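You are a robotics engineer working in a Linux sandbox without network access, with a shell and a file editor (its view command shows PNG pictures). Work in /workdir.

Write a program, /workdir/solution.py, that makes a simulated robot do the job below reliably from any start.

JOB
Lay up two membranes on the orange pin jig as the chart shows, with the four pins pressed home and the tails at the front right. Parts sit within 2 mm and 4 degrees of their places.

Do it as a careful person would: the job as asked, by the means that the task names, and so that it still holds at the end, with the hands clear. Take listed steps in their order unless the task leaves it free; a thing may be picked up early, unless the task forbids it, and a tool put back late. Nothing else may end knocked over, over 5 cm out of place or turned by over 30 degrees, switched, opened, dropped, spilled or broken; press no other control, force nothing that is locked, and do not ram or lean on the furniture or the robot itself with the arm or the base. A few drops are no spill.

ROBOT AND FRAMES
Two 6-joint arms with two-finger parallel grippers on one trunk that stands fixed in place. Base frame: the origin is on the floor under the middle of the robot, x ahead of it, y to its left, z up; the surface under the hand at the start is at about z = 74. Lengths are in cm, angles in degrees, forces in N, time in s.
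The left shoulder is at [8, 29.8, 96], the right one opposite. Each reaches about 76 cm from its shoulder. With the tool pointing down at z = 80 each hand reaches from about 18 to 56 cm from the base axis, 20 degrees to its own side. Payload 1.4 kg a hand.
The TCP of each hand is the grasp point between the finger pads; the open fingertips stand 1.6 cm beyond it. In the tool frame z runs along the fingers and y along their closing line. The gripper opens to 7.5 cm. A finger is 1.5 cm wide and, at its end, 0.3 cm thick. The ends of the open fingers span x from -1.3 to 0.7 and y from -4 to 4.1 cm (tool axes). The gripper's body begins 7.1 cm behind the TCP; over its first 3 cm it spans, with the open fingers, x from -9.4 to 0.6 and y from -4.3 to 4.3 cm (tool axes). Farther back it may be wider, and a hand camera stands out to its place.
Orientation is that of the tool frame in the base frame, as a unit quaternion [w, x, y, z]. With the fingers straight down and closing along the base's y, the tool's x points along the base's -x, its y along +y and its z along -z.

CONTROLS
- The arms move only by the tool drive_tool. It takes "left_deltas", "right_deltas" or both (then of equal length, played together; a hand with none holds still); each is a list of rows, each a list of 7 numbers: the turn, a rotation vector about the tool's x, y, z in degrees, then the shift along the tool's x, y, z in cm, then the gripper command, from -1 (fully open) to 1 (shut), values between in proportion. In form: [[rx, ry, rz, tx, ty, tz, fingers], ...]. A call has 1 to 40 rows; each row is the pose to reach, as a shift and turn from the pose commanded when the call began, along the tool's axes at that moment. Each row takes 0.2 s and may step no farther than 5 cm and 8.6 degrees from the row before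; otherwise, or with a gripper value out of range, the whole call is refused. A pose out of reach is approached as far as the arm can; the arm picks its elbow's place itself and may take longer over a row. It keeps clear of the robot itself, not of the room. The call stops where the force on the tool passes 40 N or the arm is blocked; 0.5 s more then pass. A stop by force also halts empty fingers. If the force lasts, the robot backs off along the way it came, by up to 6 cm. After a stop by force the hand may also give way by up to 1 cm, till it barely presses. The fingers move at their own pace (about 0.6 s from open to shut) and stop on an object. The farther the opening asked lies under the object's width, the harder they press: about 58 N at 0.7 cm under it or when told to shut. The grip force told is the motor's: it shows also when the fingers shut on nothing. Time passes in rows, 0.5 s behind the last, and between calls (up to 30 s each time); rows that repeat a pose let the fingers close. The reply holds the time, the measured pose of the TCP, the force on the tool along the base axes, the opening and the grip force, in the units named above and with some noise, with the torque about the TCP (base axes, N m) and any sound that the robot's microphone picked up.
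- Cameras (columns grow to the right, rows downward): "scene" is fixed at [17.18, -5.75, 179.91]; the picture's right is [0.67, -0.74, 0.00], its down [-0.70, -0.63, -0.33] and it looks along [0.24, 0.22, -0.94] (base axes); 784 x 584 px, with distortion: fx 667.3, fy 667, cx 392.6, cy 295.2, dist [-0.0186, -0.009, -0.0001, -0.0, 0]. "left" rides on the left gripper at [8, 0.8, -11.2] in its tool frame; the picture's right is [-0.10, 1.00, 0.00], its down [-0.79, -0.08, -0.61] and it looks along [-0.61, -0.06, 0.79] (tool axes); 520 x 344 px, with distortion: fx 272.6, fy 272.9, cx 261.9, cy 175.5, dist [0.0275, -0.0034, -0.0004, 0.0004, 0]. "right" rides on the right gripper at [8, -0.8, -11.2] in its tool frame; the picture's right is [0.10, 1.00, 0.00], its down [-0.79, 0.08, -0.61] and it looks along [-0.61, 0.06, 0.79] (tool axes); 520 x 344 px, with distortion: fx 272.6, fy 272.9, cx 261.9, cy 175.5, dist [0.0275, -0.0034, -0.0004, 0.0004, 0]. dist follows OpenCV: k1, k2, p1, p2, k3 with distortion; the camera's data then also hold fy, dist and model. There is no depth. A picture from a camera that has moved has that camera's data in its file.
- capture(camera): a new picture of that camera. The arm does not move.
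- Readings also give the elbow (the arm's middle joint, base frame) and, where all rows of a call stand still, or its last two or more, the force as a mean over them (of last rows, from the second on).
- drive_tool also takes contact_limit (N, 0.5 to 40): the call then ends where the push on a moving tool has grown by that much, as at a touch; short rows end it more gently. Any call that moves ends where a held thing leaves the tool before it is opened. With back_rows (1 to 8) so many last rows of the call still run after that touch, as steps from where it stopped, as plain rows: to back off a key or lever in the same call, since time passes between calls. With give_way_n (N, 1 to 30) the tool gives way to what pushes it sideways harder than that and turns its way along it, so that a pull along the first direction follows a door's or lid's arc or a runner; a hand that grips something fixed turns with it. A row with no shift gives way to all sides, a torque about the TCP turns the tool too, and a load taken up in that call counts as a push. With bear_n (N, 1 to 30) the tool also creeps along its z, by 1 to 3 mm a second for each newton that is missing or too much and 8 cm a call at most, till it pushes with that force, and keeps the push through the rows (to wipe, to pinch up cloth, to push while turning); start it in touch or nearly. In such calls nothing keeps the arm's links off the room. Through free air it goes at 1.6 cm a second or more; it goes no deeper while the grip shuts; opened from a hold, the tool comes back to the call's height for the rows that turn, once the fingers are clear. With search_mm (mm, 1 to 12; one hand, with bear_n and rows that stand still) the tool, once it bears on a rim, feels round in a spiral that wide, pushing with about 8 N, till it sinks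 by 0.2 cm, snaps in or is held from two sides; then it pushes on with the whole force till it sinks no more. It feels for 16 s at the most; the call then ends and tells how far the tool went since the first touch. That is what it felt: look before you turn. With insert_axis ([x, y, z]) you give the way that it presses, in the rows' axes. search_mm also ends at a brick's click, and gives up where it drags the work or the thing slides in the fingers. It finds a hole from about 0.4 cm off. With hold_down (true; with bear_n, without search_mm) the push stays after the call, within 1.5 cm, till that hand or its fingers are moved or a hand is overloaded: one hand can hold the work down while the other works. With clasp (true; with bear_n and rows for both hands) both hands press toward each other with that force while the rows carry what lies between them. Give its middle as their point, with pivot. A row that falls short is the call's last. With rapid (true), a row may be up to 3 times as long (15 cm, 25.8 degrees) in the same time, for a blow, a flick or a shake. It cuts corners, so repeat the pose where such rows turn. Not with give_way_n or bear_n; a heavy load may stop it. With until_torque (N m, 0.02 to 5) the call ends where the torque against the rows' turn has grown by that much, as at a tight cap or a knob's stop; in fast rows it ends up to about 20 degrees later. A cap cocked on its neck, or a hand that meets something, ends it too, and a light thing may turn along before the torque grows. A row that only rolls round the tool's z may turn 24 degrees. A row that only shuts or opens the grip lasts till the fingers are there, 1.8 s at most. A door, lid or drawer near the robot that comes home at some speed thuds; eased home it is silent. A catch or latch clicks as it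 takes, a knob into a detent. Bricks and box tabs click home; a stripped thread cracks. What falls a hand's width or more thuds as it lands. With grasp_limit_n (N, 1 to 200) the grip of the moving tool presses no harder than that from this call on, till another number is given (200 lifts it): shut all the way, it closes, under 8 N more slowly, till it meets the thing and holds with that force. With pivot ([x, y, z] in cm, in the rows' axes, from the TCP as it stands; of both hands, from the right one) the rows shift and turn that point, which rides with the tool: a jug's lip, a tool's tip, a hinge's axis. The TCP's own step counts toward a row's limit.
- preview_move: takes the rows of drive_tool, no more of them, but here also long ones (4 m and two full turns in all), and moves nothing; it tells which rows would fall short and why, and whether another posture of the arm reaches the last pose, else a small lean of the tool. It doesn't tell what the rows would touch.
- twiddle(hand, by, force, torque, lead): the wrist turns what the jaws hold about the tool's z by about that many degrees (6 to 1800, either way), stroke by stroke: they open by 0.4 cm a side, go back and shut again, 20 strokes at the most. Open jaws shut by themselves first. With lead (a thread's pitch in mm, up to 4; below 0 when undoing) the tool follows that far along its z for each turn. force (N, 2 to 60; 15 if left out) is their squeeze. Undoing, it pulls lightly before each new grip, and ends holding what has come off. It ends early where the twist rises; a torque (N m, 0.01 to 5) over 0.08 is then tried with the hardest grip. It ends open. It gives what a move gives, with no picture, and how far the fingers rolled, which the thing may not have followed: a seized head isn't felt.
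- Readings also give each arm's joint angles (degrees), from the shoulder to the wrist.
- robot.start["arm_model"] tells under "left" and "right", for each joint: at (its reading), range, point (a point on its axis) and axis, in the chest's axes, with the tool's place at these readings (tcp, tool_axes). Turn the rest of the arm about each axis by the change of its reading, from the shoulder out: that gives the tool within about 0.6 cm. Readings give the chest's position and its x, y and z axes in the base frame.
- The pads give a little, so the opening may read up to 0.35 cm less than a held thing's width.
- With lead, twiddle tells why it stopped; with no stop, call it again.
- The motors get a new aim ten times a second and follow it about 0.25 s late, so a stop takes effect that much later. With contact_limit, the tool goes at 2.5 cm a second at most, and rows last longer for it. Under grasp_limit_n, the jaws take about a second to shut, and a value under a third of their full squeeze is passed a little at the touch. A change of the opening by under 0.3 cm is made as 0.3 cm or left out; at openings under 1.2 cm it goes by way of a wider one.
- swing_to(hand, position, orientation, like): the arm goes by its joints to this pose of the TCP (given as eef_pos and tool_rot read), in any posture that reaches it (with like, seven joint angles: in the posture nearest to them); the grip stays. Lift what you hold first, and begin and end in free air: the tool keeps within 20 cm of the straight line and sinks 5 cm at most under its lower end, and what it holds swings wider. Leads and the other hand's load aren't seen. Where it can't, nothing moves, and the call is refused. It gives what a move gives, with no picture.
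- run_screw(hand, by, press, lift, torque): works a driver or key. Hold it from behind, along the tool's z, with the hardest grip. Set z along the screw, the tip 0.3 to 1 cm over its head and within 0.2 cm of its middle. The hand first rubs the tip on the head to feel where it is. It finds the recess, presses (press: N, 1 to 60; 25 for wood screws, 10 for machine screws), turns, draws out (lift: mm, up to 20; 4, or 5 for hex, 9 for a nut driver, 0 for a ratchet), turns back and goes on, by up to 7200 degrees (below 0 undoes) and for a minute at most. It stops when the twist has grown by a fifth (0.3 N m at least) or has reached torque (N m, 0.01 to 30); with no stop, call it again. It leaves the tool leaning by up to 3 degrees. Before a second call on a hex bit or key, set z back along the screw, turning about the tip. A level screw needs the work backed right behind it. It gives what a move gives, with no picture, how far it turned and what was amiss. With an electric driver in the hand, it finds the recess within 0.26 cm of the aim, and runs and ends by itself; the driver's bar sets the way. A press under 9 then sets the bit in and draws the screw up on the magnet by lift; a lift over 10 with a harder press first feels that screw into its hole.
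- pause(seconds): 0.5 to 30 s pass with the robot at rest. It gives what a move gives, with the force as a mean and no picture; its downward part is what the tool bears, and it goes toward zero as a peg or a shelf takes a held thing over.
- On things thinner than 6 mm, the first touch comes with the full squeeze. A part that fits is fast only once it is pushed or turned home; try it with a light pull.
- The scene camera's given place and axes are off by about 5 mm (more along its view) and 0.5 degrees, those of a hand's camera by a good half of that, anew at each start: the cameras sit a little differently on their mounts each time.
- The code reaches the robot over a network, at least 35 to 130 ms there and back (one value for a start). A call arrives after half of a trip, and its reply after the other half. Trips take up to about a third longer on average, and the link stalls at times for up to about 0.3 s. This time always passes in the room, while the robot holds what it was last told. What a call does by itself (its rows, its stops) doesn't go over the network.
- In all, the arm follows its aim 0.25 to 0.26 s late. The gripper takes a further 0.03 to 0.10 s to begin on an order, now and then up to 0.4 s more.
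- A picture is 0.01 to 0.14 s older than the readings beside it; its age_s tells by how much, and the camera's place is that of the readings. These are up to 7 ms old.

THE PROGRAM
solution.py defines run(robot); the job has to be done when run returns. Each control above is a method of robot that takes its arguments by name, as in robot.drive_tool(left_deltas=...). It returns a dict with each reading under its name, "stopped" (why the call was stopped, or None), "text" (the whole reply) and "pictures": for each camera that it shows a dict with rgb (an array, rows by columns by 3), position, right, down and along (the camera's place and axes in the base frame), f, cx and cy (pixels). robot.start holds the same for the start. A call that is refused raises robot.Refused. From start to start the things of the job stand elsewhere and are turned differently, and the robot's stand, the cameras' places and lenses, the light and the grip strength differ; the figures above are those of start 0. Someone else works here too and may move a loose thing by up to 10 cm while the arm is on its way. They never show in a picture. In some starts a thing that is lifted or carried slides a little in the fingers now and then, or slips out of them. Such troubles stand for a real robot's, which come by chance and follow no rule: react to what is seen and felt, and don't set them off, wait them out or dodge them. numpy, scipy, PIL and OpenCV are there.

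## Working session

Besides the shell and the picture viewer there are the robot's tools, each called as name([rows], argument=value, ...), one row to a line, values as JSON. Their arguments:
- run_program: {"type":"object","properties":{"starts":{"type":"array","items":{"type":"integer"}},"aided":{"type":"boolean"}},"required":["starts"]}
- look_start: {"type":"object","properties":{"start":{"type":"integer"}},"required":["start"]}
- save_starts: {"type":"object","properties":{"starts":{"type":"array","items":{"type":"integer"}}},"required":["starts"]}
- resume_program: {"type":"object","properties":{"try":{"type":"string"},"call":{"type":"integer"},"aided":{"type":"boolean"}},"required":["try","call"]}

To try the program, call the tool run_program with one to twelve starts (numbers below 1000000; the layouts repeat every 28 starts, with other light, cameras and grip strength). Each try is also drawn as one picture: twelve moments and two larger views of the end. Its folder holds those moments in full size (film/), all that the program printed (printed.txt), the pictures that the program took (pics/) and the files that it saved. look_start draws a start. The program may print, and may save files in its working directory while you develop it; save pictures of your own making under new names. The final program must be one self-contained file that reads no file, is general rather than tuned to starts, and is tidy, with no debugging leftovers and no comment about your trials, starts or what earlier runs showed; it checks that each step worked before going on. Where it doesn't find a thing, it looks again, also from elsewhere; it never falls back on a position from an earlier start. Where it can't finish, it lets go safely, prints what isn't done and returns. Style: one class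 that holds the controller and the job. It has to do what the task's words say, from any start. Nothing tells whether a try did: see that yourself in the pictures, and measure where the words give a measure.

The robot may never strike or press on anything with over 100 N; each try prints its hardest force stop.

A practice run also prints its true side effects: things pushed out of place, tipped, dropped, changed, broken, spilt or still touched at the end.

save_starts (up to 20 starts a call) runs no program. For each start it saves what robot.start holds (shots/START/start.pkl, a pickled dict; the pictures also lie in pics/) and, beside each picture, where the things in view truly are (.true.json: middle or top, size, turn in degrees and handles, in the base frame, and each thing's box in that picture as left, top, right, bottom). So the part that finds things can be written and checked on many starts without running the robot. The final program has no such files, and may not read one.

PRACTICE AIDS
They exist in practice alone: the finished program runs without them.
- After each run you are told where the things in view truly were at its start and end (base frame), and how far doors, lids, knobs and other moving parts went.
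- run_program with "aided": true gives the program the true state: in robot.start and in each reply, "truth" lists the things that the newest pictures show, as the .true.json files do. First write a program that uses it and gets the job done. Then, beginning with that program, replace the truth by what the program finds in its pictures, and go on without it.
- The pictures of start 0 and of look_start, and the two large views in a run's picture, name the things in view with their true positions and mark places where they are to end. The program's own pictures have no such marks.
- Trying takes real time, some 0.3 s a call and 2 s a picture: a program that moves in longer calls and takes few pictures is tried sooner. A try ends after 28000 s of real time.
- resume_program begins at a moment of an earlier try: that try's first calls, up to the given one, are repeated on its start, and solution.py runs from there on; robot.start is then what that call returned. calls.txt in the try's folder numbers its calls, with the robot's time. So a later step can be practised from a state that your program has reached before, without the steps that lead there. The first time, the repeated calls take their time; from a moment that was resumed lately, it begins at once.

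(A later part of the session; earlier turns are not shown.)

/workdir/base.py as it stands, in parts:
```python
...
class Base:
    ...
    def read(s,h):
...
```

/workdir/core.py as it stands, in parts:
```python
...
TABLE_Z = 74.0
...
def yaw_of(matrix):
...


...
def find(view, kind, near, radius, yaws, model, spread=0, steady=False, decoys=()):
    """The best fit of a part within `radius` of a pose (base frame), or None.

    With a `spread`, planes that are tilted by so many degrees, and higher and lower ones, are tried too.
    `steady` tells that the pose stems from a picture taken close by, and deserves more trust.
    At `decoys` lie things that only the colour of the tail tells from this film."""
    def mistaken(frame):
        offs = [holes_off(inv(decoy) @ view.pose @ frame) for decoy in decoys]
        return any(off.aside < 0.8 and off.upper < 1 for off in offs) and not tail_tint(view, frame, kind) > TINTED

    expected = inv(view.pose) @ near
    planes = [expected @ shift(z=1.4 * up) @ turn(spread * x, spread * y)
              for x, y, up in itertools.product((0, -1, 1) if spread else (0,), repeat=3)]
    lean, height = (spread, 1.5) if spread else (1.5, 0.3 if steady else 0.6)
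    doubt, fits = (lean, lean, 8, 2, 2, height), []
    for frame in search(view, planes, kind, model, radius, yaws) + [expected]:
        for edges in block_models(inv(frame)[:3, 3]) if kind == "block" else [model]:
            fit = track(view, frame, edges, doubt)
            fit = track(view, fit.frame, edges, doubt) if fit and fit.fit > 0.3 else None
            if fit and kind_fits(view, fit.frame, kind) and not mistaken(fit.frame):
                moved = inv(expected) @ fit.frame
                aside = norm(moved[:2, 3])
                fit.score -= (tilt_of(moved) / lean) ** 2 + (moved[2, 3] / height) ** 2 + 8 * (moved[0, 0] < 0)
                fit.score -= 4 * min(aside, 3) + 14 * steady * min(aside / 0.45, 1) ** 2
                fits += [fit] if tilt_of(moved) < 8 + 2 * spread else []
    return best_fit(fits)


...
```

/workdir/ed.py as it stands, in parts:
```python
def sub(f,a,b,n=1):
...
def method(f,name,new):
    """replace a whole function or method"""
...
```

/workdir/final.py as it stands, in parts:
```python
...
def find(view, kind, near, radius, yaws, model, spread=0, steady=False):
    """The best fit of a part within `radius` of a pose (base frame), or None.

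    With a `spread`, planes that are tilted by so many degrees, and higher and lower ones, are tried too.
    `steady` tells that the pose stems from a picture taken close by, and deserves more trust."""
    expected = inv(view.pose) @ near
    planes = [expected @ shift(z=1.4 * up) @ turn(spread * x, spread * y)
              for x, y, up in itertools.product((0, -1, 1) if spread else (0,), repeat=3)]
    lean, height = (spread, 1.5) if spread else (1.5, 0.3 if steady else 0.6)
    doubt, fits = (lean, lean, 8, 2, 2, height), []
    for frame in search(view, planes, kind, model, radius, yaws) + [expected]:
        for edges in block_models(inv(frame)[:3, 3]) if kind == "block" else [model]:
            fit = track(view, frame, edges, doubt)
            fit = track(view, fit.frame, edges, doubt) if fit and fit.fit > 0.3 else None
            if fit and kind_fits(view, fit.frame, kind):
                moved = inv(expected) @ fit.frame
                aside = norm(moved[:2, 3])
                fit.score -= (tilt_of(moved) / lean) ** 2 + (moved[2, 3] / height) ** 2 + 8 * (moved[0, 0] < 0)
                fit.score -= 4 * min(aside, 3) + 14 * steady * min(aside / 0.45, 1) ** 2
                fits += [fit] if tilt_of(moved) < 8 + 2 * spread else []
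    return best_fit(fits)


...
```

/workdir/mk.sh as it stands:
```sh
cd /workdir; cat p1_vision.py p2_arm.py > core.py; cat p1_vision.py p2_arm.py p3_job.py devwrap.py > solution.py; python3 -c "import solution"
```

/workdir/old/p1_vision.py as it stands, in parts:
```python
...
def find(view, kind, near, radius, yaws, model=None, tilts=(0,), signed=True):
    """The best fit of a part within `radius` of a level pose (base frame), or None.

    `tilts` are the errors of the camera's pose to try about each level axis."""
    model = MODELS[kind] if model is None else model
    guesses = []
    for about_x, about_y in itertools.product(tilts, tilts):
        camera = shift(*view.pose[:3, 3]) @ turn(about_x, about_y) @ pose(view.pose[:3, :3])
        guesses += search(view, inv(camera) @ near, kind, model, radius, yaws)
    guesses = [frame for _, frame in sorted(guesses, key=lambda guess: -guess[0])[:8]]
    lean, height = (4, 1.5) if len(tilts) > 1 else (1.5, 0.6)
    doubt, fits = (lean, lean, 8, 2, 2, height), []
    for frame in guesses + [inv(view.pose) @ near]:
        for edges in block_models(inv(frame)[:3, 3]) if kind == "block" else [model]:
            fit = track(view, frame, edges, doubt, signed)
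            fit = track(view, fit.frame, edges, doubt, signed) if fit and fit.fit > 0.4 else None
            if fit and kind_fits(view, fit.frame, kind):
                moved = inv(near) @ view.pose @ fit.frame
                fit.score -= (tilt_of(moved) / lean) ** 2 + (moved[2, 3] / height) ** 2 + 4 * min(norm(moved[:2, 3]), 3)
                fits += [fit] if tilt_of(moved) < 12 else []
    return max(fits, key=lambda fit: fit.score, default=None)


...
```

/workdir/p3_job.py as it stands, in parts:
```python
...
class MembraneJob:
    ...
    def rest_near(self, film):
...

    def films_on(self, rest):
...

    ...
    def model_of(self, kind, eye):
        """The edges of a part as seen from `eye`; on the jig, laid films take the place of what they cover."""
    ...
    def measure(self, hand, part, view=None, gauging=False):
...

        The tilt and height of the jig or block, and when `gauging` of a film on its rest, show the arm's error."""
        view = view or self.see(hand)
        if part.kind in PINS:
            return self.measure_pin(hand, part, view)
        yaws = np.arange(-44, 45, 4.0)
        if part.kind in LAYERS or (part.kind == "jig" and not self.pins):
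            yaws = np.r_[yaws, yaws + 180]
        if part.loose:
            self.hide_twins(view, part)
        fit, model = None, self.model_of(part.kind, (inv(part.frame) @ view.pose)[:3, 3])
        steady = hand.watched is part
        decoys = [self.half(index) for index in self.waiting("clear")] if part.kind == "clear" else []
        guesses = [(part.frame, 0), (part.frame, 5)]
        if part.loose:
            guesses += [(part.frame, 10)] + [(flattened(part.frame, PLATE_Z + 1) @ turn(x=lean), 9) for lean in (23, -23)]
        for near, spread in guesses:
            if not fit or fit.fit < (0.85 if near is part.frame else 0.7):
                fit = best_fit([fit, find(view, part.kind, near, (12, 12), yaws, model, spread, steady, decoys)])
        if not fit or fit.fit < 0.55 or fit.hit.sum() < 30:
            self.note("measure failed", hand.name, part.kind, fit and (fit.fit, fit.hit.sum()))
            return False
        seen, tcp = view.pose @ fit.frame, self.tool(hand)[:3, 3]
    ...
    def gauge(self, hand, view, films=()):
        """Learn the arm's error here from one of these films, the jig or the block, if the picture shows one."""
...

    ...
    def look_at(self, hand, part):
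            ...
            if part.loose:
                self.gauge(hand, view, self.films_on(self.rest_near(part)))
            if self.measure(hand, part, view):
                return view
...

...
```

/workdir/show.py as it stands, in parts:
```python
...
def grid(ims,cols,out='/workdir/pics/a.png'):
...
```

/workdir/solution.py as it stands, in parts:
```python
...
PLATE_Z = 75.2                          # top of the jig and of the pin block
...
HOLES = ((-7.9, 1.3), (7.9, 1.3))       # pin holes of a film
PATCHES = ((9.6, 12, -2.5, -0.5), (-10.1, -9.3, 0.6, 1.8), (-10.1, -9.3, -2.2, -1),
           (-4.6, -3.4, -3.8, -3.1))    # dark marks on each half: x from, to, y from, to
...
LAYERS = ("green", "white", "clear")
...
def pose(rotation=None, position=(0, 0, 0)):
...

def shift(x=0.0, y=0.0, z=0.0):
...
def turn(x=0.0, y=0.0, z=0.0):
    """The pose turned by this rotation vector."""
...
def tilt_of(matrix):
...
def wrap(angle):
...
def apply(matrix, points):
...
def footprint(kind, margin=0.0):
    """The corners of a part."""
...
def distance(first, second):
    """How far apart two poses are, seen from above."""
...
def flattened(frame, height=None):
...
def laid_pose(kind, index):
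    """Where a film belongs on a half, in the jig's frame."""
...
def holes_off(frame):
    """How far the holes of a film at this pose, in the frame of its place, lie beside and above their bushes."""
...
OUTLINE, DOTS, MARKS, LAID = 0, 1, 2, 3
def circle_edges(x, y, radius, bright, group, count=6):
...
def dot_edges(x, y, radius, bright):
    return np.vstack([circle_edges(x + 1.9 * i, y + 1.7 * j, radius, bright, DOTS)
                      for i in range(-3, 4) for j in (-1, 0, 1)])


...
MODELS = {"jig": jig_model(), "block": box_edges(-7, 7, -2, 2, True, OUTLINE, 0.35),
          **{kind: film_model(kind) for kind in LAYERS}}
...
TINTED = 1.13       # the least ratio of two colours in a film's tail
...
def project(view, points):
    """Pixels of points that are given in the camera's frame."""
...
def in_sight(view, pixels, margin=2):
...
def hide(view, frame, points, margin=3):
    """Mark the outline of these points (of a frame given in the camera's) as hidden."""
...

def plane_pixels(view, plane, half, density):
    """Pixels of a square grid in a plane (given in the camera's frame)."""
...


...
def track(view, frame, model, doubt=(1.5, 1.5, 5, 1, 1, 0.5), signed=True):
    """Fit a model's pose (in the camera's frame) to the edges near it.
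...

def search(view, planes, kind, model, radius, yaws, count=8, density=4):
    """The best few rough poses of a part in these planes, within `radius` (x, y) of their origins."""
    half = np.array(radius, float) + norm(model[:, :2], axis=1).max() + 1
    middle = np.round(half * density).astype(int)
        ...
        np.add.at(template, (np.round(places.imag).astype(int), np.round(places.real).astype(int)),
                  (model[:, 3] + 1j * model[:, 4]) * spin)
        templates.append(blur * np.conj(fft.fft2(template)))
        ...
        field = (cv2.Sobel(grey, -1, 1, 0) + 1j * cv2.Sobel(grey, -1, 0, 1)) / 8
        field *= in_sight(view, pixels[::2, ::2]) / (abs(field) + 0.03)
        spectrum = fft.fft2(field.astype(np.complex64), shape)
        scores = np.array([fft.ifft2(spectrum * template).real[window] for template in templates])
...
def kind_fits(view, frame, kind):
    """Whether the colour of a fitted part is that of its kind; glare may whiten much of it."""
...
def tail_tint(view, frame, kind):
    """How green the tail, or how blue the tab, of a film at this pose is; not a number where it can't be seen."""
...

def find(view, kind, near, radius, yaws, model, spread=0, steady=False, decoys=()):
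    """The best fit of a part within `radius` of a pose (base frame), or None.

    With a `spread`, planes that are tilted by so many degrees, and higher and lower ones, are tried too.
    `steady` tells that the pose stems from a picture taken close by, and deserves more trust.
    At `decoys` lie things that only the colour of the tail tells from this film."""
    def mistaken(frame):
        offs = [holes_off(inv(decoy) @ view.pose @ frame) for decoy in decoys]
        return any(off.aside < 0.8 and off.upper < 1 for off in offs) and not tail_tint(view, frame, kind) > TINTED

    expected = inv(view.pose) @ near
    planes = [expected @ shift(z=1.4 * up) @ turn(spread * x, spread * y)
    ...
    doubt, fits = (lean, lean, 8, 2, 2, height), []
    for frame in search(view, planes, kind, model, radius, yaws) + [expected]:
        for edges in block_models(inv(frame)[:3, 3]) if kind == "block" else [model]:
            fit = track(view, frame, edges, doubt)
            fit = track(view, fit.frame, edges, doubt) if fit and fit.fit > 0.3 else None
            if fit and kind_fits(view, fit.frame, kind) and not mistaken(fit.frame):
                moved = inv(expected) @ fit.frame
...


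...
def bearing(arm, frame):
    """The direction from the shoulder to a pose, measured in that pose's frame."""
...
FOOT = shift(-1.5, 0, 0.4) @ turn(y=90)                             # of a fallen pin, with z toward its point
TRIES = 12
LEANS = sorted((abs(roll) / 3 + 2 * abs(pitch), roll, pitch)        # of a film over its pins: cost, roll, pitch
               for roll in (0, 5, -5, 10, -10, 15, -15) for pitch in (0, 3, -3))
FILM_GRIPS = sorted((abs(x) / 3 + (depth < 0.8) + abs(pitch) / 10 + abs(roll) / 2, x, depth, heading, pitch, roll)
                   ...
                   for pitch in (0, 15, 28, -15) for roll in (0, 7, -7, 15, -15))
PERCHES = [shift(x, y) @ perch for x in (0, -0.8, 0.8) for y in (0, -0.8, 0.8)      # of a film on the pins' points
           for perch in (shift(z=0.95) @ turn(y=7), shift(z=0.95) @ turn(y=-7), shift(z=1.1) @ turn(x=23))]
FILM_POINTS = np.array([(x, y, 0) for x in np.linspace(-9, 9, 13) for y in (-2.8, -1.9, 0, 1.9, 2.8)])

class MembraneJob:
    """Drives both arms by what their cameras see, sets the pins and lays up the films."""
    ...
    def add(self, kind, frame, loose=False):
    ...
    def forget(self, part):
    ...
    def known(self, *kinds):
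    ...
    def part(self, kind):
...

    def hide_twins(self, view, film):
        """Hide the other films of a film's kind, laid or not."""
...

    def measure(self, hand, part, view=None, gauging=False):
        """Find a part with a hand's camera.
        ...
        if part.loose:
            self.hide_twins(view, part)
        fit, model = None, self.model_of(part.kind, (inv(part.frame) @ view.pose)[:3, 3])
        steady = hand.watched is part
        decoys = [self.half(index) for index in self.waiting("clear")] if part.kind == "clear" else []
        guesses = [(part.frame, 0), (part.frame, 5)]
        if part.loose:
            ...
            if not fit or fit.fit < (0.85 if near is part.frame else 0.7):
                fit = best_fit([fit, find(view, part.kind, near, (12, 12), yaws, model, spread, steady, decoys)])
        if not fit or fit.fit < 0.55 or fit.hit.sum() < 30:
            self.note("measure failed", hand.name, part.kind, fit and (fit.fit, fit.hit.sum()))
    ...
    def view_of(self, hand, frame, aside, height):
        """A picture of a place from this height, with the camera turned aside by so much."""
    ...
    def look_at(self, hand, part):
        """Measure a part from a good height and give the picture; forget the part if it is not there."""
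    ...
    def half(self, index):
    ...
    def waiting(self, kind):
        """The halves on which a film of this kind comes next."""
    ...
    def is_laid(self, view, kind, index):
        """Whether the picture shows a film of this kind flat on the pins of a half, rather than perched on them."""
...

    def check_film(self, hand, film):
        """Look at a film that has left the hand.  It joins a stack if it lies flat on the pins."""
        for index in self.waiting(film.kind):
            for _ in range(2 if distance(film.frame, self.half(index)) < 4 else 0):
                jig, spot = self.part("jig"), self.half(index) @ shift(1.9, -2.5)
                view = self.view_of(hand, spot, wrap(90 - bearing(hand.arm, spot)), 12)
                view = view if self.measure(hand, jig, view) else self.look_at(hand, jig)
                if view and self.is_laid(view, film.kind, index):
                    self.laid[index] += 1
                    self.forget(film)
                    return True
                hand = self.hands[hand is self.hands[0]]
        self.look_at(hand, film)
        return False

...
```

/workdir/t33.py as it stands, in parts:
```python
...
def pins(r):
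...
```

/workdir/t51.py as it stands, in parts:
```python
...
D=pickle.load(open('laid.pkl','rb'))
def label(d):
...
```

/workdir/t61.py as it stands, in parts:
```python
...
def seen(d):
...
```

```bash
cd /workdir && cat ed.py && python3 - <<'EOF'
from ed import *
sub(V,'''def search(view, planes, kind, model, radius, yaws, count=8, density=4):
    """The best few rough poses of a part in these planes, within `radius` (x, y) of their origins."""
''','''def search(view, planes, kind, model, radius, yaws, signed, count=8, density=4):
    """The best few rough poses of a part in these planes, within `radius` (x, y) of their origins."""
    power = 1 if signed else 2          # as complex numbers, opposite gradients have the same square
''')
sub(V,'''                  (model[:, 3] + 1j * model[:, 4]) * spin)''','''                  ((model[:, 3] + 1j * model[:, 4]) * spin) ** power)''')
sub(V,'''        field *= in_sight(view, pixels[::2, ::2]) / (abs(field) + 0.03)
''','''        field = (field / (abs(field) + 0.03 / power ** 2)) ** power * in_sight(view, pixels[::2, ::2])
''')
sub(V,'''spread=0, steady=False, decoys=()):''','''spread=0, steady=False, signed=True):''')
sub(V,'''and deserves more trust.
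    At `decoys` lie things that only the colour of the tail tells from this film."""
    def mistaken(frame):
        offs = [holes_off(inv(decoy) @ view.pose @ frame) for decoy in decoys]
        return any(off.aside < 0.8 and off.upper < 1 for off in offs) and not tail_tint(view, frame, kind) > TINTED

''','''and deserves more trust."""
''')
sub(V,'''search(view, planes, kind, model, radius, yaws) + [expected]''','''search(view, planes, kind, model, radius, yaws, signed) + [expected]''')
sub(V,'''            fit = track(view, frame, edges, doubt)
            fit = track(view, fit.frame, edges, doubt) if fit and fit.fit > 0.3 else None
            if fit and kind_fits(view, fit.frame, kind) and not mistaken(fit.frame):''','''            fit = track(view, frame, edges, doubt, signed)
            fit = track(view, fit.frame, edges, doubt, signed) if fit and fit.fit > 0.3 else None
            if fit and kind_fits(view, fit.frame, kind):''')
sub(J,'''PERCHES = [shift(x, y) @ perch for x in (0, -0.8, 0.8) for y in (0, -0.8, 0.8)      # of a film on the pins' points
           for perch in (shift(z=0.95) @ turn(y=7), shift(z=0.95) @ turn(y=-7), shift(z=1.1) @ turn(x=23))]
''','')
method(J,'hide_twins','''    def hide_others(self, view, film):
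        """Hide the other films of a film's kind, laid or not, and the edges that show through a clear one."""
        camera, twins = inv(view.pose), [other.frame for other in self.known(film.kind) if other is not film]
        for jig, (index, count) in itertools.product(self.known("jig"), enumerate(self.laid)):
            if count > LAYERS.index(film.kind):
                twins.append(jig.frame @ laid_pose(film.kind, index))
            elif film.kind == "clear":
                hide_spacer(view, camera @ jig.frame @ laid_pose("white", index))
        for frame in twins:
            hide(view, camera @ frame, footprint(film.kind))
''')
sub(V,'''def plane_pixels(''','''def hide_spacer(view, frame):
    """Mark the outline, windows and holes of a white film as hidden."""
    cv2.polylines(view.hidden, [np.round(project(view, apply(frame, footprint("white")))).astype(np.int32)], True, 255, 3)
    for spots, radius in ((KEYS, 0.5), (HOLES, 0.7)):
        for x, y in spots:
            hide(view, frame, circle_edges(x, y, radius, False, MARKS, 12)[:, :3], 0)


def plane_pixels(''')
sub(V,'''PATCHES = (''','''KEYS = [(1.9 * i, 1.7 * j) for i in range(-3, 4) for j in (-1, 0, 1)]      # its dots or windows
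PATCHES = (''')
sub(V,'''    return np.vstack([circle_edges(x + 1.9 * i, y + 1.7 * j, radius, bright, DOTS)
                      for i in range(-3, 4) for j in (-1, 0, 1)])''','''    return np.vstack([circle_edges(x + along, y + across, radius, bright, DOTS) for along, across in KEYS])''')
sub(J,'''            self.hide_twins(view, part)''','''            self.hide_others(view, part)''')
sub(J,'''        steady = hand.watched is part
        decoys = [self.half(index) for index in self.waiting("clear")] if part.kind == "clear" else []
''','''        steady, faint = hand.watched is part, part.loose and part.kind == "clear"
''')
sub(J,'''model, spread, steady, decoys)])
        if not fit or fit.fit < 0.55 or fit.hit.sum() < 30:''','''model, spread, steady, not faint)])
        if not fit or fit.fit < 0.55 or fit.hit.sum() < 30 or (faint and fit.score < FAINT_SCORE):''')
sub(J,'''TRIES = 12
''','''TRIES = 12
FAINT_SCORE = 40                        # the least score of a clear film that is sought by edges of either sign
''')
method(J,'is_laid','''    def is_laid(self, view, film, index):
        """Whether the picture shows this film flat on the pins of a half, rather than perched on them."""
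        kind, place = film.kind, self.part("jig").frame @ laid_pose(film.kind, index)
        fit = track(view, inv(view.pose) @ place, MODELS[kind], (3, 3, 2, 0.5, 0.5, 0.5), signed=False)
        if not (fit and kind_fits(view, fit.frame, kind) and tail_tint(view, fit.frame, kind) > TINTED):
            self.note("laid", kind, "fit %.2f" % (fit.fit if fit else 0), fit and "%.2f" % tail_tint(view, fit.frame, kind), "[]")
            return False
        off, other = holes_off(inv(place) @ view.pose @ fit.frame), None
        if kind == "clear":         # the fit may be that of the spacer under it
            self.hide_others(view, film)
            other = find(view, kind, place @ shift(z=1), (4, 4), np.arange(-20, 21, 4.0), MODELS[kind], 20, signed=False)
        laid = (fit.fit > (0.5 if kind == "clear" else 0.72) and off.aside < 0.45 and off.upper < 0.8
                and not (other and other.score > FAINT_SCORE))
        self.note("laid", kind, "fit %.2f" % fit.fit, np.array(list(vars(off).values())), "%.2f" % tail_tint(view, fit.frame, kind), other and round(other.score), "[]" * (not laid))
        return laid
''')
method(J,'check_film','''    def check_film(self, hand, film):
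        """Look at a film that has left the hand.  It joins a stack if it lies flat on the pins."""
        for index in self.waiting(film.kind):
            for heading in (90, 60, 120) if distance(film.frame, self.half(index)) < 4 else ():
                jig, spot = self.part("jig"), self.half(index) @ shift(1.9, -2.5)
                view = self.view_of(hand, spot, wrap(heading - bearing(hand.arm, spot)), 12)
                view = view if self.measure(hand, jig, view) else self.look_at(hand, jig)
                if view and self.is_laid(view, film, index):
                    self.laid[index] += 1
                    self.forget(film)
                    return True
        self.look_at(hand, film)
        return False
''')
EOF
sh mk.sh; cat > t66.py <<'EOF'
# the real is_laid and measure, on the data sets
import t51,t61,sys
from solution import *
from multiprocessing import Pool
def fake(d,v):
    job=MembraneJob.__new__(MembraneJob); job.parts=[]; job.pins=[0,1,2,3]; job.seat=None; job.laid=[x if isinstance(x,int) else len(x) for x in d['laid']]
    job.add('jig',d['jig']); job.log=[]; job.note=lambda *a:job.log.append(' '.join(map(str,a))); job.wall=60
    v.tool=d['mount']; hand=SimpleNamespace(name='x',watched=None,gauged=True,error=np.eye(4)); tool=v.pose@v.tool; job.tool=lambda h:tool
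    return job,hand
def laid(n):
    d=t51.D[n]; v=t51.view(d); ok,e=t51.label(d); job,hand=fake(d,v)
    film=job.add(d['kind'],d['jig']@laid_pose(d['kind'],d['index']),True)
    r=job.is_laid(v,film,d['index'])
    return n,d['key'],d['call'],d['kind'],ok,bool(r),job.log[-1]
def loose(n):
    d=t61.D[n]; v=t61.view(d); job,hand=fake(d,v); T=d['jig']@d['F']
    film=job.add(d['kind'],flattened(T@shift(1,1),PLATE_Z),True)
    r=job.measure(hand,film,v); e=(inv(T)@film.frame)[:3,3]
    return n,d['key'],d['call'],'miss' if not r else 'OK' if norm(e)<0.7 and abs(tilt_of(film.frame)-d['tilt'])<7 else 'BAD',e,d['tilt'],job.log[-1][:80]
with Pool(2) as p:
    if 'a' in sys.argv[1]:
        R=p.map(laid,range(len(t51.D)))
        for r in R:
            if r[4]!=r[5] and 'nan' not in r[6]: print(*r)
        print(sum(r[4] and r[5] for r in R),sum(r[4] for r in R),'max junk',max(int(r[6].split()[-1]) for r in R if r[3]=='clear' and r[4] and r[5] and r[6].split()[-1]!='None'))
        for r in R:
            if r[3]=='clear' and not r[4] and r[1]!='45_53': print(*r)
    if 'b' in sys.argv[1]:
        R=p.map(loose,[n for n,d in enumerate(t61.D) if d['kind']=='clear' and t61.seen(d)>0.6])
        for r in R:
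            if r[3]!='OK': print(*r)
        print(sum(r[3]=='OK' for r in R),len(R))
EOF
time python3 t66.py ab
```

```text
def sub(f,a,b,n=1):
    s=open(f).read(); assert s.count(a)>=1,(f,a); assert n==0 or s.count(a)==n,(a,s.count(a)); open(f,'w').write(s.replace(a,b))
def method(f,name,new):
    """replace a whole function or method"""
    import re
    s=open(f).read(); m=re.search(r'^( *)def %s\(.*?(?=^\1(?:def |@|# ---)|^\S|\Z)'%name,s,re.S|re.M) if new.startswith(' ') or not new else re.search(r'^def %s\(.*?\n(?=^\S|\Z)'%name,s,re.S|re.M)
    assert m,name
    old=m.group(0); tail=old[len(old.rstrip('\n')):]
    open(f,'w').write(s[:m.start()]+(new.rstrip('\n')+tail if new else '')+s[m.end():])
V,A,J='p1_vision.py','p2_arm.py','p3_job.py'
238 261 max junk 12
227 45_27 304 clear False False laid clear fit 0.65 1.12 []
228 45_27 307 clear False False laid clear fit 0.80 [0.71 0.23 0.74] 1.62 106 []
229 45_27 328 clear False False laid clear fit 0.64 1.09 []
230 45_27 331 clear False False laid clear fit 0.75 [ 0.23 -0.16  0.17] 1.68 74 []
305 50_10 254 clear False False laid clear fit 0.75 0.99 []
306 50_10 257 clear False False laid clear fit 0.62 [0.69 0.08 0.66] 1.55 77 []
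311 50_19 274 clear False False laid clear fit 0.66 0.72 []
312 50_19 277 clear False False laid clear fit 0.78 0.74 []
313 50_19 295 clear False False laid clear fit 0.67 0.72 []
314 50_19 298 clear False False laid clear fit 0.77 0.73 []
320 50_27 482 clear False False laid clear fit 0.69 [0.26 0.2  0.39] 1.35 99 []
410 45_27 313 miss [ 1.   1.  -1.1] 22 measure failed x clear (np.float64(0.6991869918699187), np.int64(86))
411 45_27 315 BAD [ 1.26 -7.13 -0.91] 22 measure x clear fit 1.00 n 68 [1. 1. 0. 0.] tilt 0.2 d [0. 0. 0.] moved [ 0.26 -
412 45_27 317 miss [ 1.   1.  -1.1] 22 measure failed x clear (np.float64(0.6703296703296703), np.int64(61))
413 45_27 319 miss [ 1.   1.  -1.1] 22 measure failed x clear (np.float64(0.6746987951807228), np.int64(56))
416 45_27 331 miss [ 1.   1.  -1.1] 23 measure failed x clear (np.float64(0.8444444444444444), np.int64(38))
427 45_27 378 miss [ 1.   1.  -1.1] 23 measure failed x clear (np.float64(0.9375), np.int64(15))
442 45_53 577 BAD [-4.65 11.32 -4.19] 0 measure x clear fit 0.83 n 202 [0.75 0.98 0.44 0.  ] tilt 43.8 d [0. 0. 0.] move
448 45_53 596 miss [ 1.   1.  -0.2] 3 measure failed x clear (np.float64(0.4426229508196721), np.int64(54))
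454 45_53 636 miss [ 1.   1.  -0.2] 3 measure failed x clear (np.float64(0.40476190476190477), np.int64(34))
460 45_53 655 miss [ 1.   1.  -0.2] 3 measure failed x clear (np.float64(0.36065573770491804), np.int64(44))
465 45_53 671 miss [ 1.   1.  -0.2] 1 measure failed x clear (np.float64(0.417910447761194), np.int64(56))
467 45_53 676 miss [ 1.   1.  -0.2] 1 measure failed x clear (np.float64(0.36), np.int64(36))
474 45_53 697 miss [ 1.   1.  -0.2] 0 measure failed x clear (np.float64(0.4215686274509804), np.int64(43))
485 45_53 730 miss [ 1.   1.  -0.2] 3 measure failed x clear (np.float64(0.40217391304347827), np.int64(37))
642 50_10 260 miss [ 1.  1. -1.] 21 measure failed x clear (np.float64(0.581151832460733), np.int64(111))
643 50_10 262 miss [ 1.  1. -1.] 21 measure failed x clear (np.float64(0.5622119815668203), np.int64(122))
644 50_10 264 miss [ 1.  1. -1.] 21 measure failed x clear (np.float64(0.4778761061946903), np.int64(54))
645 50_10 268 miss [ 1.  1. -1.] 21 measure failed x clear (np.float64(0.49056603773584906), np.int64(26))
646 50_10 270 BAD [-0.87 -7.19 -0.9 ] 21 measure x clear fit 0.84 n 71 [0.61 0.91 0.82 0.  ] tilt 6.1 d [0. 0. 0.] moved 
647 50_10 273 miss [ 1.  1. -1.] 21 measure failed x clear (np.float64(0.7642857142857142), np.int64(107))
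648 50_10 275 BAD [-0.56 -7.42 -2.06] 21 measure x clear fit 0.88 n 157 [0.78 0.95 0.71 0.  ] tilt 1.2 d [0. 0. 0.] moved
649 50_10 278 BAD [-1.52 -7.1  -2.14] 21 measure x clear fit 0.79 n 101 [0.86 0.69 0.91 0.  ] tilt 1.4 d [0. 0. 0.] moved
650 50_10 280 BAD [-1.42 -7.25 -2.05] 21 measure x clear fit 0.76 n 107 [0.86 0.63 0.94 0.  ] tilt 3.3 d [0. 0. 0.] moved
662 50_19 287 miss [ 1.  1. -1.] 21 measure failed x clear (np.float64(0.7746478873239436), np.int64(55))
671 50_19 309 BAD [ 2.6   3.17 -0.84] 21 measure x clear fit 0.75 n 89 [0.64 0.87 1.   0.  ] tilt 1.2 d [0. 0. 0.] moved 
672 50_19 311 BAD [ 2.6  -7.33 -0.94] 21 measure x clear fit 0.91 n 75 [0.87 0.95 0.78 0.  ] tilt 2.4 d [0. 0. 0.] moved 
676 50_19 321 BAD [ 3.31 -7.64 -1.9 ] 21 measure x clear fit 0.90 n 139 [0.78 0.99 0.72 0.  ] tilt 2.1 d [0. 0. 0.] moved
721 50_27 413 BAD [-0.28 -0.68 -0.24] 16 measure x clear fit 0.90 n 175 [0.93 0.88 0.94 0.  ] tilt 16.5 d [0. 0. 0.] move
722 50_27 415 BAD [-0.22 -0.59 -0.36] 16 measure x clear fit 0.90 n 182 [0.95 0.85 0.96 0.  ] tilt 17.3 d [0. 0. 0.] move
730 50_27 432 BAD [13.02 -1.58 -1.43] 16 measure x clear fit 0.88 n 65 [1.   0.77 0.83 0.  ] tilt 2.6 d [0. 0. 0.] moved 
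731 50_27 434 miss [ 1.   1.  -1.6] 15 measure failed x clear (np.float64(0.9696969696969697), np.int64(32))
48 79
real	1m54.903s
user	3m30.147s
sys	0m13.394s
```

```bash
cd /workdir && python3 - <<'EOF'
from ed import *
sub(V,'''        field = (field / (abs(field) + 0.03 / power ** 2)) ** power * in_sight(view, pixels[::2, ::2])
''','''        field = field ** power / (abs(field) ** power + 0.03 ** power) * in_sight(view, pixels[::2, ::2])
''')
sub(V,'''                fits += [fit] if tilt_of(moved) < 8 + 2 * spread else []''','''                fits += [fit] if tilt_of(moved) < 8 + 2 * spread and (signed or fit.score > 40) else []''')
sub(V,'''and deserves more trust."""''','''and deserves more trust.
    Unless `signed`, edges count whichever side is the brighter; then only a fit that scores well will do."""''')
sub(J,'''FAINT_SCORE = 40                        # the least score of a clear film that is sought by edges of either sign
''','')
sub(J,''' or (faint and fit.score < FAINT_SCORE):''',''':''')
sub(J,'''        laid = (fit.fit > (0.5 if kind == "clear" else 0.72) and off.aside < 0.45 and off.upper < 0.8
                and not (other and other.score > FAINT_SCORE))''','''        laid = fit.fit > (0.5 if kind == "clear" else 0.72) and off.aside < 0.45 and off.upper < 0.8 and not other''')
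sub(J,'''        if part.loose:
            self.hide_others(view, part)
        fit, model = None, self.model_of(part.kind, (inv(part.frame) @ view.pose)[:3, 3])
        steady, faint = hand.watched is part, part.loose and part.kind == "clear"
        guesses = [(part.frame, 0), (part.frame, 5)]
        if part.loose:
            guesses +=''','''        fit, model = None, self.model_of(part.kind, (inv(part.frame) @ view.pose)[:3, 3])
        steady, faint = hand.watched is part, part.loose and part.kind == "clear"
        guesses = [(part.frame, 0), (part.frame, 5)]
        if part.loose:
            self.gauge(hand, view, self.films_on(self.rest_near(part)))
            self.hide_others(view, part)
            guesses +=''')
sub(J,'''            if part.loose:
                self.gauge(hand, view, self.films_on(self.rest_near(part)))
            if self.measure(hand, part, view):''','''            if self.measure(hand, part, view):''')
EOF
sh mk.sh; python3 - <<'EOF'
s=open('/workdir/t66.py').read()
s=s.replace("hand=SimpleNamespace(name='x',watched=None,gauged=True,error=np.eye(4)); tool=v.pose@v.tool; job.tool=lambda h:tool","hand=SimpleNamespace(name='x',watched=None,gauged=True,error=np.eye(4),mount=v.tool,lens=SimpleNamespace(**{**vars(v),'hidden':v.hidden.copy()})); tool=v.pose@v.tool; job.reading=lambda h:tool")
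s=s.replace("r=job.measure(hand,film,v); e=","r=job.measure(hand,film,v); T=job.part('jig').frame@d['F']; e=")
open('/workdir/t66.py','w').write(s)
EOF
time python3 t66.py b
```

```text
410 45_27 313 miss [ 1.21  0.91 -1.1 ] 22 measure failed x clear None
411 45_27 315 miss [ 1.41  0.88 -1.1 ] 22 measure failed x clear None
412 45_27 317 miss [ 1.24  0.96 -1.1 ] 22 measure failed x clear None
413 45_27 319 miss [ 1.21  0.98 -1.1 ] 22 measure failed x clear None
416 45_27 331 BAD [-9.49  8.33 -3.73] 23 measure x clear fit 0.91 n 220 [0.93 1.   0.47 0.  ] tilt 41.7 d [0. 0. 0.] move
427 45_27 378 miss [ 1.   1.  -1.1] 23 measure failed x clear None
442 45_53 577 miss [ 1.   1.  -0.2] 0 measure failed x clear None
448 45_53 596 miss [ 1.   1.  -0.2] 3 measure failed x clear None
454 45_53 636 miss [ 1.   1.  -0.2] 3 measure failed x clear None
460 45_53 655 miss [ 1.   1.  -0.2] 3 measure failed x clear None
465 45_53 671 miss [ 1.   1.  -0.2] 1 measure failed x clear None
467 45_53 676 miss [ 1.   1.  -0.2] 1 measure failed x clear None
474 45_53 697 miss [ 1.   1.  -0.2] 0 measure failed x clear None
485 45_53 730 miss [ 1.   1.  -0.2] 3 measure failed x clear None
642 50_10 260 miss [ 1.  1. -1.] 21 measure failed x clear None
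643 50_10 262 miss [ 0.99  1.   -1.  ] 21 measure failed x clear None
644 50_10 264 miss [ 1.  1. -1.] 21 measure failed x clear None
645 50_10 268 miss [ 1.13  1.24 -1.  ] 21 measure failed x clear None
646 50_10 270 miss [ 1.15  1.16 -1.  ] 21 measure failed x clear None
647 50_10 273 miss [ 0.95  0.95 -1.  ] 21 measure failed x clear None
648 50_10 275 miss [ 1.25  1.2  -1.  ] 21 measure failed x clear None
649 50_10 278 miss [ 1.69  1.22 -1.  ] 21 measure failed x clear None
650 50_10 280 miss [ 1.53  1.11 -1.  ] 21 measure failed x clear None
671 50_19 309 BAD [ 7.53  6.27 -1.44] 21 measure x clear fit 0.93 n 227 [1.  1.  0.5 0. ] tilt 40.7 d [0. 0. 0.] moved [ 
672 50_19 311 miss [ 1.18  1.27 -1.  ] 21 measure failed x clear None
676 50_19 321 miss [ 1.05  1.41 -1.  ] 21 measure failed x clear None
53 79
real	2m26.301s
user	4m29.438s
sys	0m12.031s
```

```bash
cd /workdir && cat > t67.py <<'EOF'
from t61 import *
from show import grid
import sys
ims=[]
for n in map(int,sys.argv[1:]):
    d=D[n]; v=view(d)
    for k in (0,1): hide_spacer(v,inv(v.pose)@d['jig']@laid_pose('white',k))
    im=np.uint8(v.rgb).copy(); im=cv2.resize(im,None,fx=1.5,fy=1.5,interpolation=cv2.INTER_CUBIC)
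    P=project(v,apply(inv(v.pose)@d['jig']@d['F'],footprint('clear')))*1.5
    for p in P: cv2.circle(im,tuple(np.int32(p)),3,(255,255,0),-1)
    cv2.putText(im,str(n),(3,16),0,.55,(255,255,0),2); ims.append(im)
grid(ims,2)
EOF
python3 t67.py 410 411 448 465 644 647
```

```text
(no output)
```

View /workdir/pics/a.png

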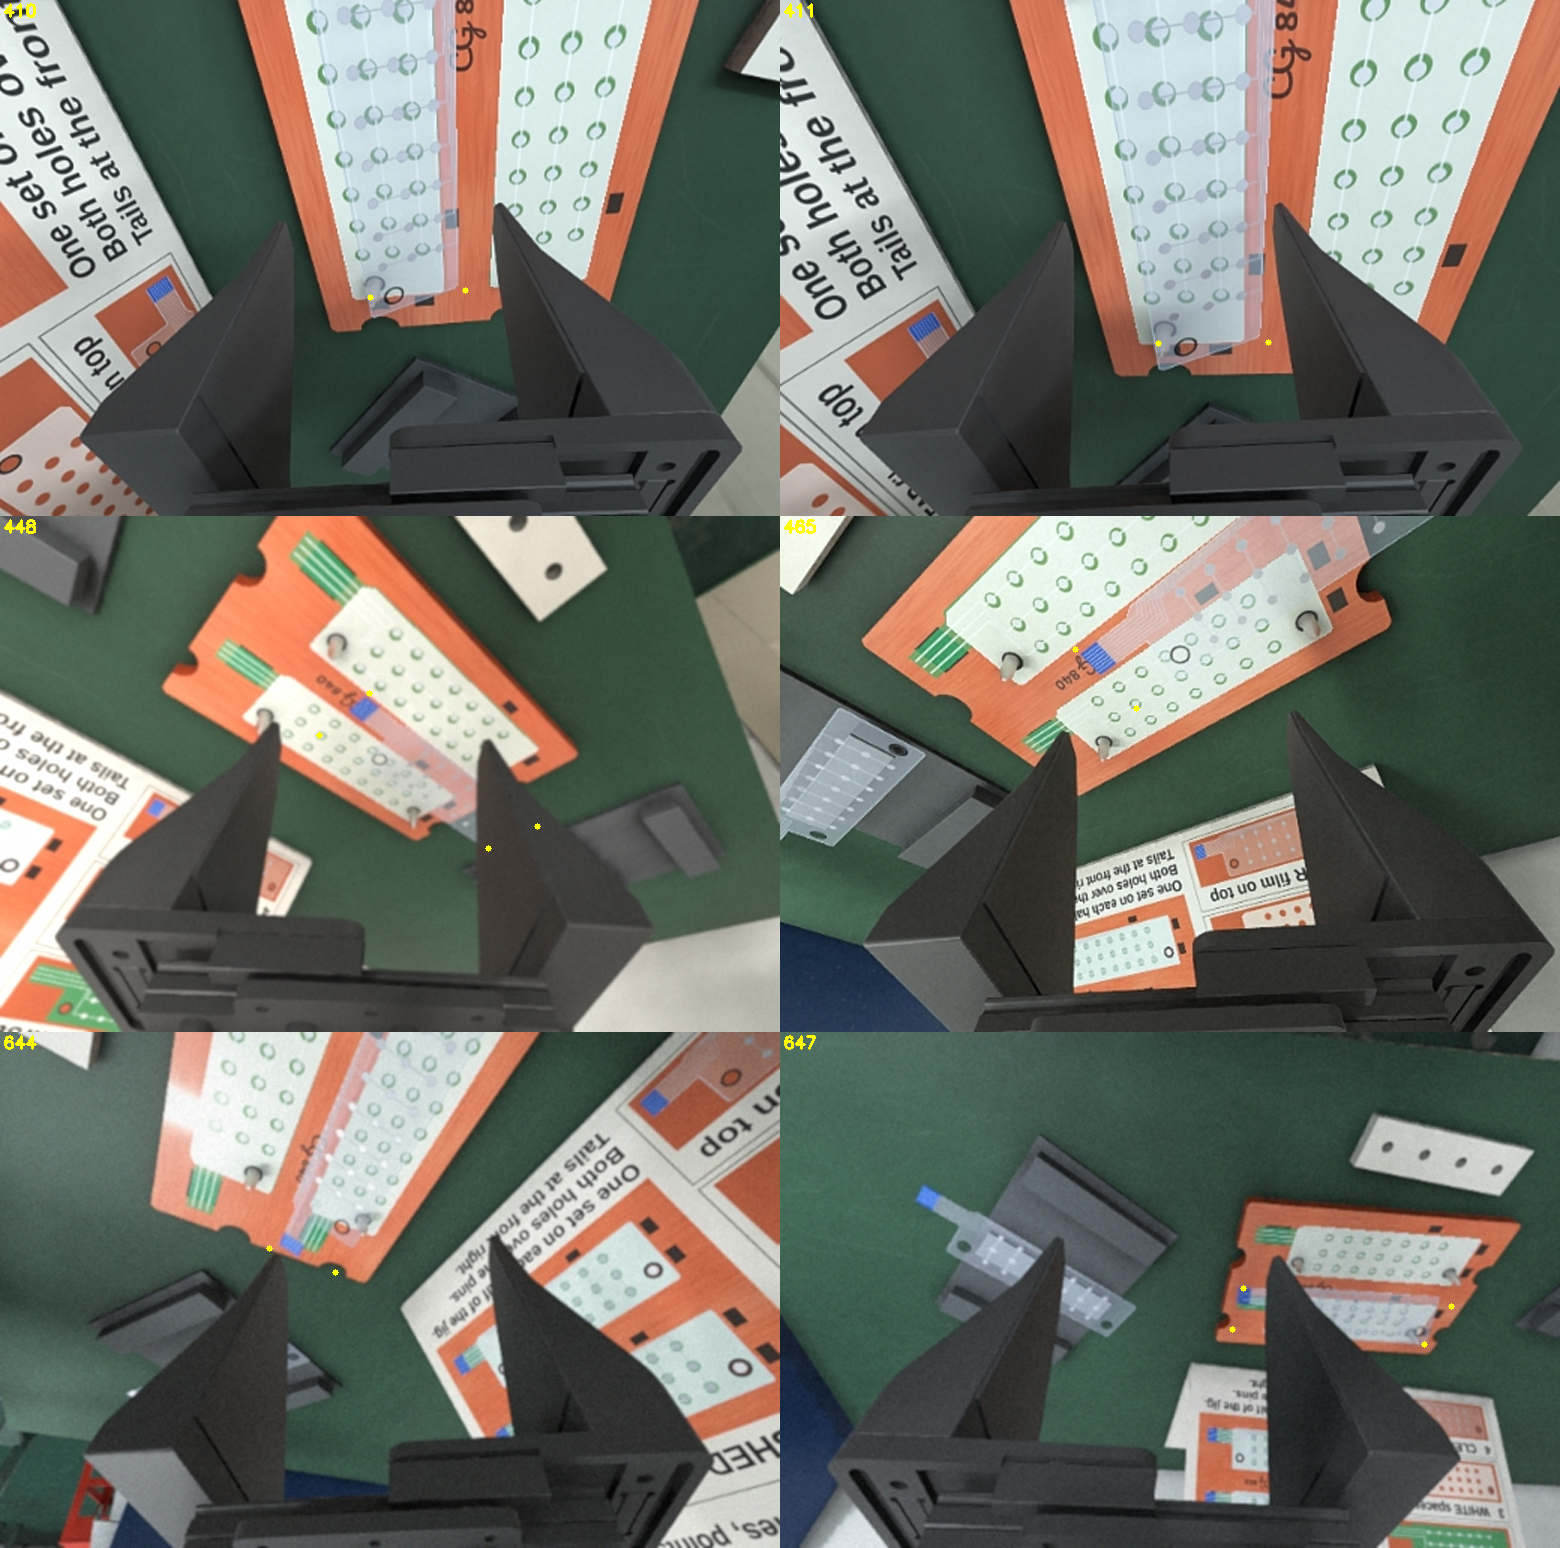

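```bash
cd /workdir && python3 - <<'EOF'
from ed import *
sub(V,'''                fits += [fit] if tilt_of(moved) < 8 + 2 * spread and (signed or fit.score > 40) else []''',
'''                if tilt_of(moved) < 8 + 2 * spread and tilt_of(view.pose @ fit.frame) < 33 and (signed or fit.score > 40):
                    fits.append(fit)''')
sub(J,'''            other = find(view, kind, place @ shift(z=1), (4, 4), np.arange(-20, 21, 4.0), MODELS[kind], 20, signed=False)
''','''            other = find(view, kind, place @ shift(z=1), (4, 4), np.arange(-20, 21, 4.0), MODELS[kind], 20, signed=False)
            film.frame = view.pose @ other.frame if other else film.frame
''')
s=open('t66.py').read()
s=s.replace("film=job.add(d['kind'],flattened(T@shift(1,1),PLATE_Z),True)","film=job.add(d['kind'],flattened(T@shift(1,1),PLATE_Z) if 'g' not in sys.argv[1] else T@shift(.2,.2,.1)@turn(x=d['tilt']),True)")
s=s.replace("t61.seen(d)>0.6])","t61.seen(d)>0.5 and ('g' not in sys.argv[1] or d['tilt']>20)])")
open('t66.py','w').write(s)
EOF
sh mk.sh; time python3 t66.py bg
```

```text
416 45_27 331 miss [0.2 0.2 0.1] 23 measure failed x clear None
427 45_27 378 miss [0.2 0.2 0.1] 23 measure failed x clear None
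649 50_10 278 miss [0.89 0.42 0.1 ] 21 measure failed x clear None
650 50_10 280 miss [0.73 0.31 0.1 ] 21 measure failed x clear None
671 50_19 309 miss [0.5  0.37 0.1 ] 21 measure failed x clear None
676 50_19 321 miss [0.25 0.62 0.1 ] 21 measure failed x clear None
35 41
real	0m46.197s
user	1m12.122s
sys	0m4.591s
```

```bash
cd /workdir && cat > t68.py <<'EOF'
import sys; a=sys.argv[1:]; sys.argv=['','']
from t66 import *
for n in map(int,a):
    d=t61.D[n]; v=t61.view(d); job,hand=fake(d,v); T=d['jig']@d['F']
    film=job.add(d['kind'],flattened(T@shift(1,1),PLATE_Z),True); job.hide_others(v,film)
    near=flattened(film.frame,PLATE_Z+1)@turn(x=23); e=inv(v.pose)@near
    planes=[e@shift(z=1.4*up)@turn(9*x,9*y) for x,y,up in itertools.product((0,-1,1),repeat=3)]
    yaws=np.arange(-44,45,4.); yaws=np.r_[yaws,yaws+180]
    print(n)
    for fr in search(v,planes,'clear',MODELS['clear'],(12,12),yaws,False,count=12):
        F=inv(T)@v.pose@fr; f=track(v,fr,MODELS['clear'],(9,9,8,2,2,1.5),False); print('  ',F[:3,3],round(yaw_of(F)),f and round(f.score))
EOF
python3 t68.py 643 642 | head -50
```

```text
643
   [ 6.25 11.21  2.81] 176 -83
   [ 3.6  10.27  4.15] -11 -57
   [ 6.07 11.97  2.12] 169 -55
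   [ 2.   11.44  2.91] -4 -51
   [-1.83 11.27  3.51] -11 -54
   [ 6.19 10.76  3.25] -176 -89
   [ 6.25 11.43  2.6 ] 176 -68
   [ 1.87 10.6   3.95] -11 -45
   [-1.96 12.09  2.68] -11 -54
   [ 1.87 10.6   3.95] 169 -75
   [ 1.75 10.64  3.83] -4 -64
   [ 7.42 12.07  2.07] -176 -88
   [ 2.   11.92  2.72] -4 -53
   [ 5.94 11.98  2.29] 4 -69
   [ 2.   11.92  2.72] 176 -66
   [-2.   13.19  1.61] -4 -13
   [ 6.25 10.4   3.77] 176 -77
   [ 2.   11.44  2.91] 176 -68
   [ 4.   10.64  3.83] -4 -67
   [ 2.   10.64  3.83] 176 -84
   [-1.82 12.55  2.41] -11 -38
642
   [ 3.22 11.07  3.14] -11 8
   [ 4.7  10.66  3.46] 4 -55
   [ 4.58 10.28  3.52] 4 -10
   [ 5.94 11.98  2.29] 4 -67
   [ 3.5  10.4   3.77] -4 -30
   [ 3.35 11.32  2.94] -11 -12
   [-0.48 11.76  2.79] 169 -72
   [-3.94 11.2   3.48] -11 -71
   [ 5.2 11.7  2.3] -176 -34
   [ 2.6  10.08  3.94] -11 14
   [ 3.   10.21  3.91] -4 -9
   [ 5.25 11.21  2.81] 176 -12
   [ 1.25 11.46  2.88] 4 -70
   [ 4.   11.21  2.81] -4 -12
   [ 6.75 10.98  2.72] 176 -4
   [ 2.25 11.44  2.91] 176 -95
   [ 5.32 10.86  3.17] 7 -60
   [ 6.43 10.77  3.21] -176 -22
   [-0.25 11.44  2.91] 176 -77
   [-2.21 12.1   2.64] -11 -62
   [ 4.95 10.45  3.33] -176 -61
```

```bash
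cd /workdir && python3 - <<'EOF'
from ed import *
method(J,'hide_others','''    def hide_others(self, view, film):
        """Hide what a loose film could be taken for: the chart, its twin, and a spacer that shows through it."""
        camera, jig = inv(view.pose), self.part("jig").frame
        twins = [other.frame for other in self.known(film.kind) if other is not film]
        for index, count in enumerate(self.laid):
            if count > LAYERS.index(film.kind):
                twins.append(jig @ laid_pose(film.kind, index))
            elif film.kind == "clear":
                hide_spacer(view, camera @ jig @ laid_pose("white", index))
        for frame in twins:
            hide(view, camera @ frame, footprint(film.kind))
        chart = list(itertools.product((1, 10, 25), (-22, -7, 7, 22), (0,)))
        hide(view, camera @ shift(self.wall, jig[1, 3], TABLE_Z), chart)
''')
s=open('t66.py').read()
s=s.replace("job.wall=60","job.wall=apply(d['jig'],footprint('jig'))[:,0].max()+2")
open('t66.py','w').write(s)
EOF
sh mk.sh; time python3 t66.py b
```

```text
410 45_27 313 miss [ 1.21  0.91 -1.1 ] 22 measure failed x clear None
411 45_27 315 miss [ 1.41  0.88 -1.1 ] 22 measure failed x clear None
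412 45_27 317 miss [ 1.24  0.96 -1.1 ] 22 measure failed x clear None
413 45_27 319 miss [ 1.21  0.98 -1.1 ] 22 measure failed x clear None
416 45_27 331 miss [ 1.   1.  -1.1] 23 measure failed x clear None
427 45_27 378 miss [ 1.   1.  -1.1] 23 measure failed x clear None
441 45_53 574 miss [ 1.   1.  -0.2] 0 measure failed x clear None
442 45_53 577 miss [ 1.   1.  -0.2] 0 measure failed x clear None
447 45_53 593 miss [ 1.   1.  -0.2] 3 measure failed x clear None
448 45_53 596 miss [ 1.   1.  -0.2] 3 measure failed x clear None
454 45_53 636 miss [ 1.   1.  -0.2] 3 measure failed x clear None
460 45_53 655 miss [ 1.   1.  -0.2] 3 measure failed x clear None
465 45_53 671 miss [ 1.   1.  -0.2] 1 measure failed x clear None
467 45_53 676 miss [ 1.   1.  -0.2] 1 measure failed x clear None
468 45_53 679 miss [ 1.   1.  -0.2] 1 measure failed x clear None
472 45_53 692 miss [ 1.   1.  -0.2] 0 measure failed x clear None
473 45_53 694 miss [ 1.   1.  -0.2] 0 measure failed x clear None
474 45_53 697 miss [ 1.   1.  -0.2] 0 measure failed x clear None
475 45_53 700 miss [ 1.   1.  -0.2] 0 measure failed x clear None
483 45_53 725 miss [ 1.   1.  -0.2] 3 measure failed x clear None
485 45_53 730 miss [ 1.   1.  -0.2] 3 measure failed x clear None
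486 45_53 733 miss [ 1.   1.  -0.2] 3 measure failed x clear None
492 45_53 751 miss [ 1.   1.  -0.2] 3 measure failed x clear None
493 45_53 754 miss [ 1.   1.  -0.2] 3 measure failed x clear None
503 45_53 784 miss [ 1.   1.  -0.1] 3 measure failed x clear None
510 45_53 805 miss [ 1.   1.  -0.1] 3 measure failed x clear None
643 50_10 262 miss [ 0.99  1.   -1.  ] 21 measure failed x clear None
644 50_10 264 miss [ 1.  1. -1.] 21 measure failed x clear None
645 50_10 268 miss [ 1.13  1.24 -1.  ] 21 measure failed x clear None
647 50_10 273 miss [ 0.95  0.95 -1.  ] 21 measure failed x clear None
649 50_10 278 miss [ 1.69  1.22 -1.  ] 21 measure failed x clear None
650 50_10 280 miss [ 1.53  1.11 -1.  ] 21 measure failed x clear None
671 50_19 309 miss [ 1.3   1.17 -1.  ] 21 measure failed x clear None
672 50_19 311 miss [ 1.18  1.27 -1.  ] 21 measure failed x clear None
676 50_19 321 miss [ 1.05  1.41 -1.  ] 21 measure failed x clear None
56 91
real	3m7.829s
user	5m53.876s
sys	0m13.675s
```

```bash
cd /workdir && python3 t68.py 643 441 447 468| head -70; python3 t67.py 643 441 447 468
```

```text
643
   [-0.25  0.88  1.55] 0 -106
   [3.75 1.09 1.69] 180 -90
   [3.75 1.18 1.47] 180 -81
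   [3.75 1.14 1.58] 180 -89
   [4.95 1.39 1.01] -176 -118
   [-1.75  0.88  1.55] -3 -111
   [-0.25  0.88  1.55] 180 -65
   [-2.5   0.88  1.55] 180 -142
   [2.5  0.88 1.55] 0 -127
   [3.21 0.93 2.  ] 176 -92
   [4.71 1.36 1.17] -176 -124
   [3.75 2.21 0.3 ] 180 -91
   [1.75 0.88 1.55] 180 -124
   [3.48 1.27 1.34] -176 -55
   [ 3.5   2.61 -0.63] 180 -89
   [3.22 1.01 1.91] 176 -87
   [ 5.21  2.91 -1.22] -176 -92
   [ 3.5  2.7 -0.8] 180 -92
   [3.47 1.3  1.22] -176 -92
   [ 5.25  2.7  -0.8 ] 180 -87
   [-1.22  1.01  1.91] 4 -127
441
   [10.15  0.72  3.64] 173 -98
   [9.14 0.49 3.63] -4 -86
   [9.4  0.62 3.61] -4 -70
   [10.14  1.36  2.52] 173 -85
   [11.75  1.3   2.62] 180 -106
   [11.25  1.91  2.45] 180 -98
   [6.66 1.65 2.26] -8 -59
   [6.68 1.8  2.12] -7 -87
   [6.69 1.14 3.18] -7 -94
   [13.    1.91  2.45] 180 -80
   [13.    1.3   2.62] 180 -93
   [9.14 0.49 3.63] 176 -98
   [12.87  2.59  1.22] 4 -112
   [12.87  2.59  1.22] -176 -140
   [7.   2.27 1.59] 0 -50
   [9.88 1.2  2.58] 172 -137
   [9.9  1.77 2.44] 173 -108
   [11.5   2.27  1.59] 180 -103
   [11.5   1.6   2.58] 180 -105
   [6.68 1.02 3.31] -7 -63
   [7.41 0.62 3.39] 176 -135
447
   [9.63 1.43 2.67] -4 -70
   [10.15  0.96  3.7 ] 173 -89
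   [6.41 1.88 2.36] -8 -75
   [9.15 0.87 3.67] -4 -81
   [10.86  1.34  2.85] 176 -142
   [7.   2.15 2.51] 0 -98
   [9.64 1.62 2.55] 173 -99
   [11.5   1.51  2.75] -180 -95
   [7.   2.06 2.77] 0 -115
   [6.69 1.38 3.24] -7 -97
   [6.68 1.25 3.41] -7 -80
   [11.    2.15  2.51] -180 -125
   [9.63 1.43 2.67] 172 -113
   [11.25  2.15  2.51] 0 -134
   [12.75  2.15  2.51] -180 -102
   [6.68 2.03 2.21] -7 -100
   [7.16 1.61 2.33] 176 -139
   [8.89 0.72 3.73] -4 -70
   [11.25  1.83  2.67] -180 -84
   [6.66 1.1  3.55] -8 -100
   [8.25 1.51 2.75] 0 -144
468
   [10.86  1.34  2.85] 172 -97
   [9.63 0.88 3.96] 172 -117
   [9.64 1.07 3.84] 173 -114
```

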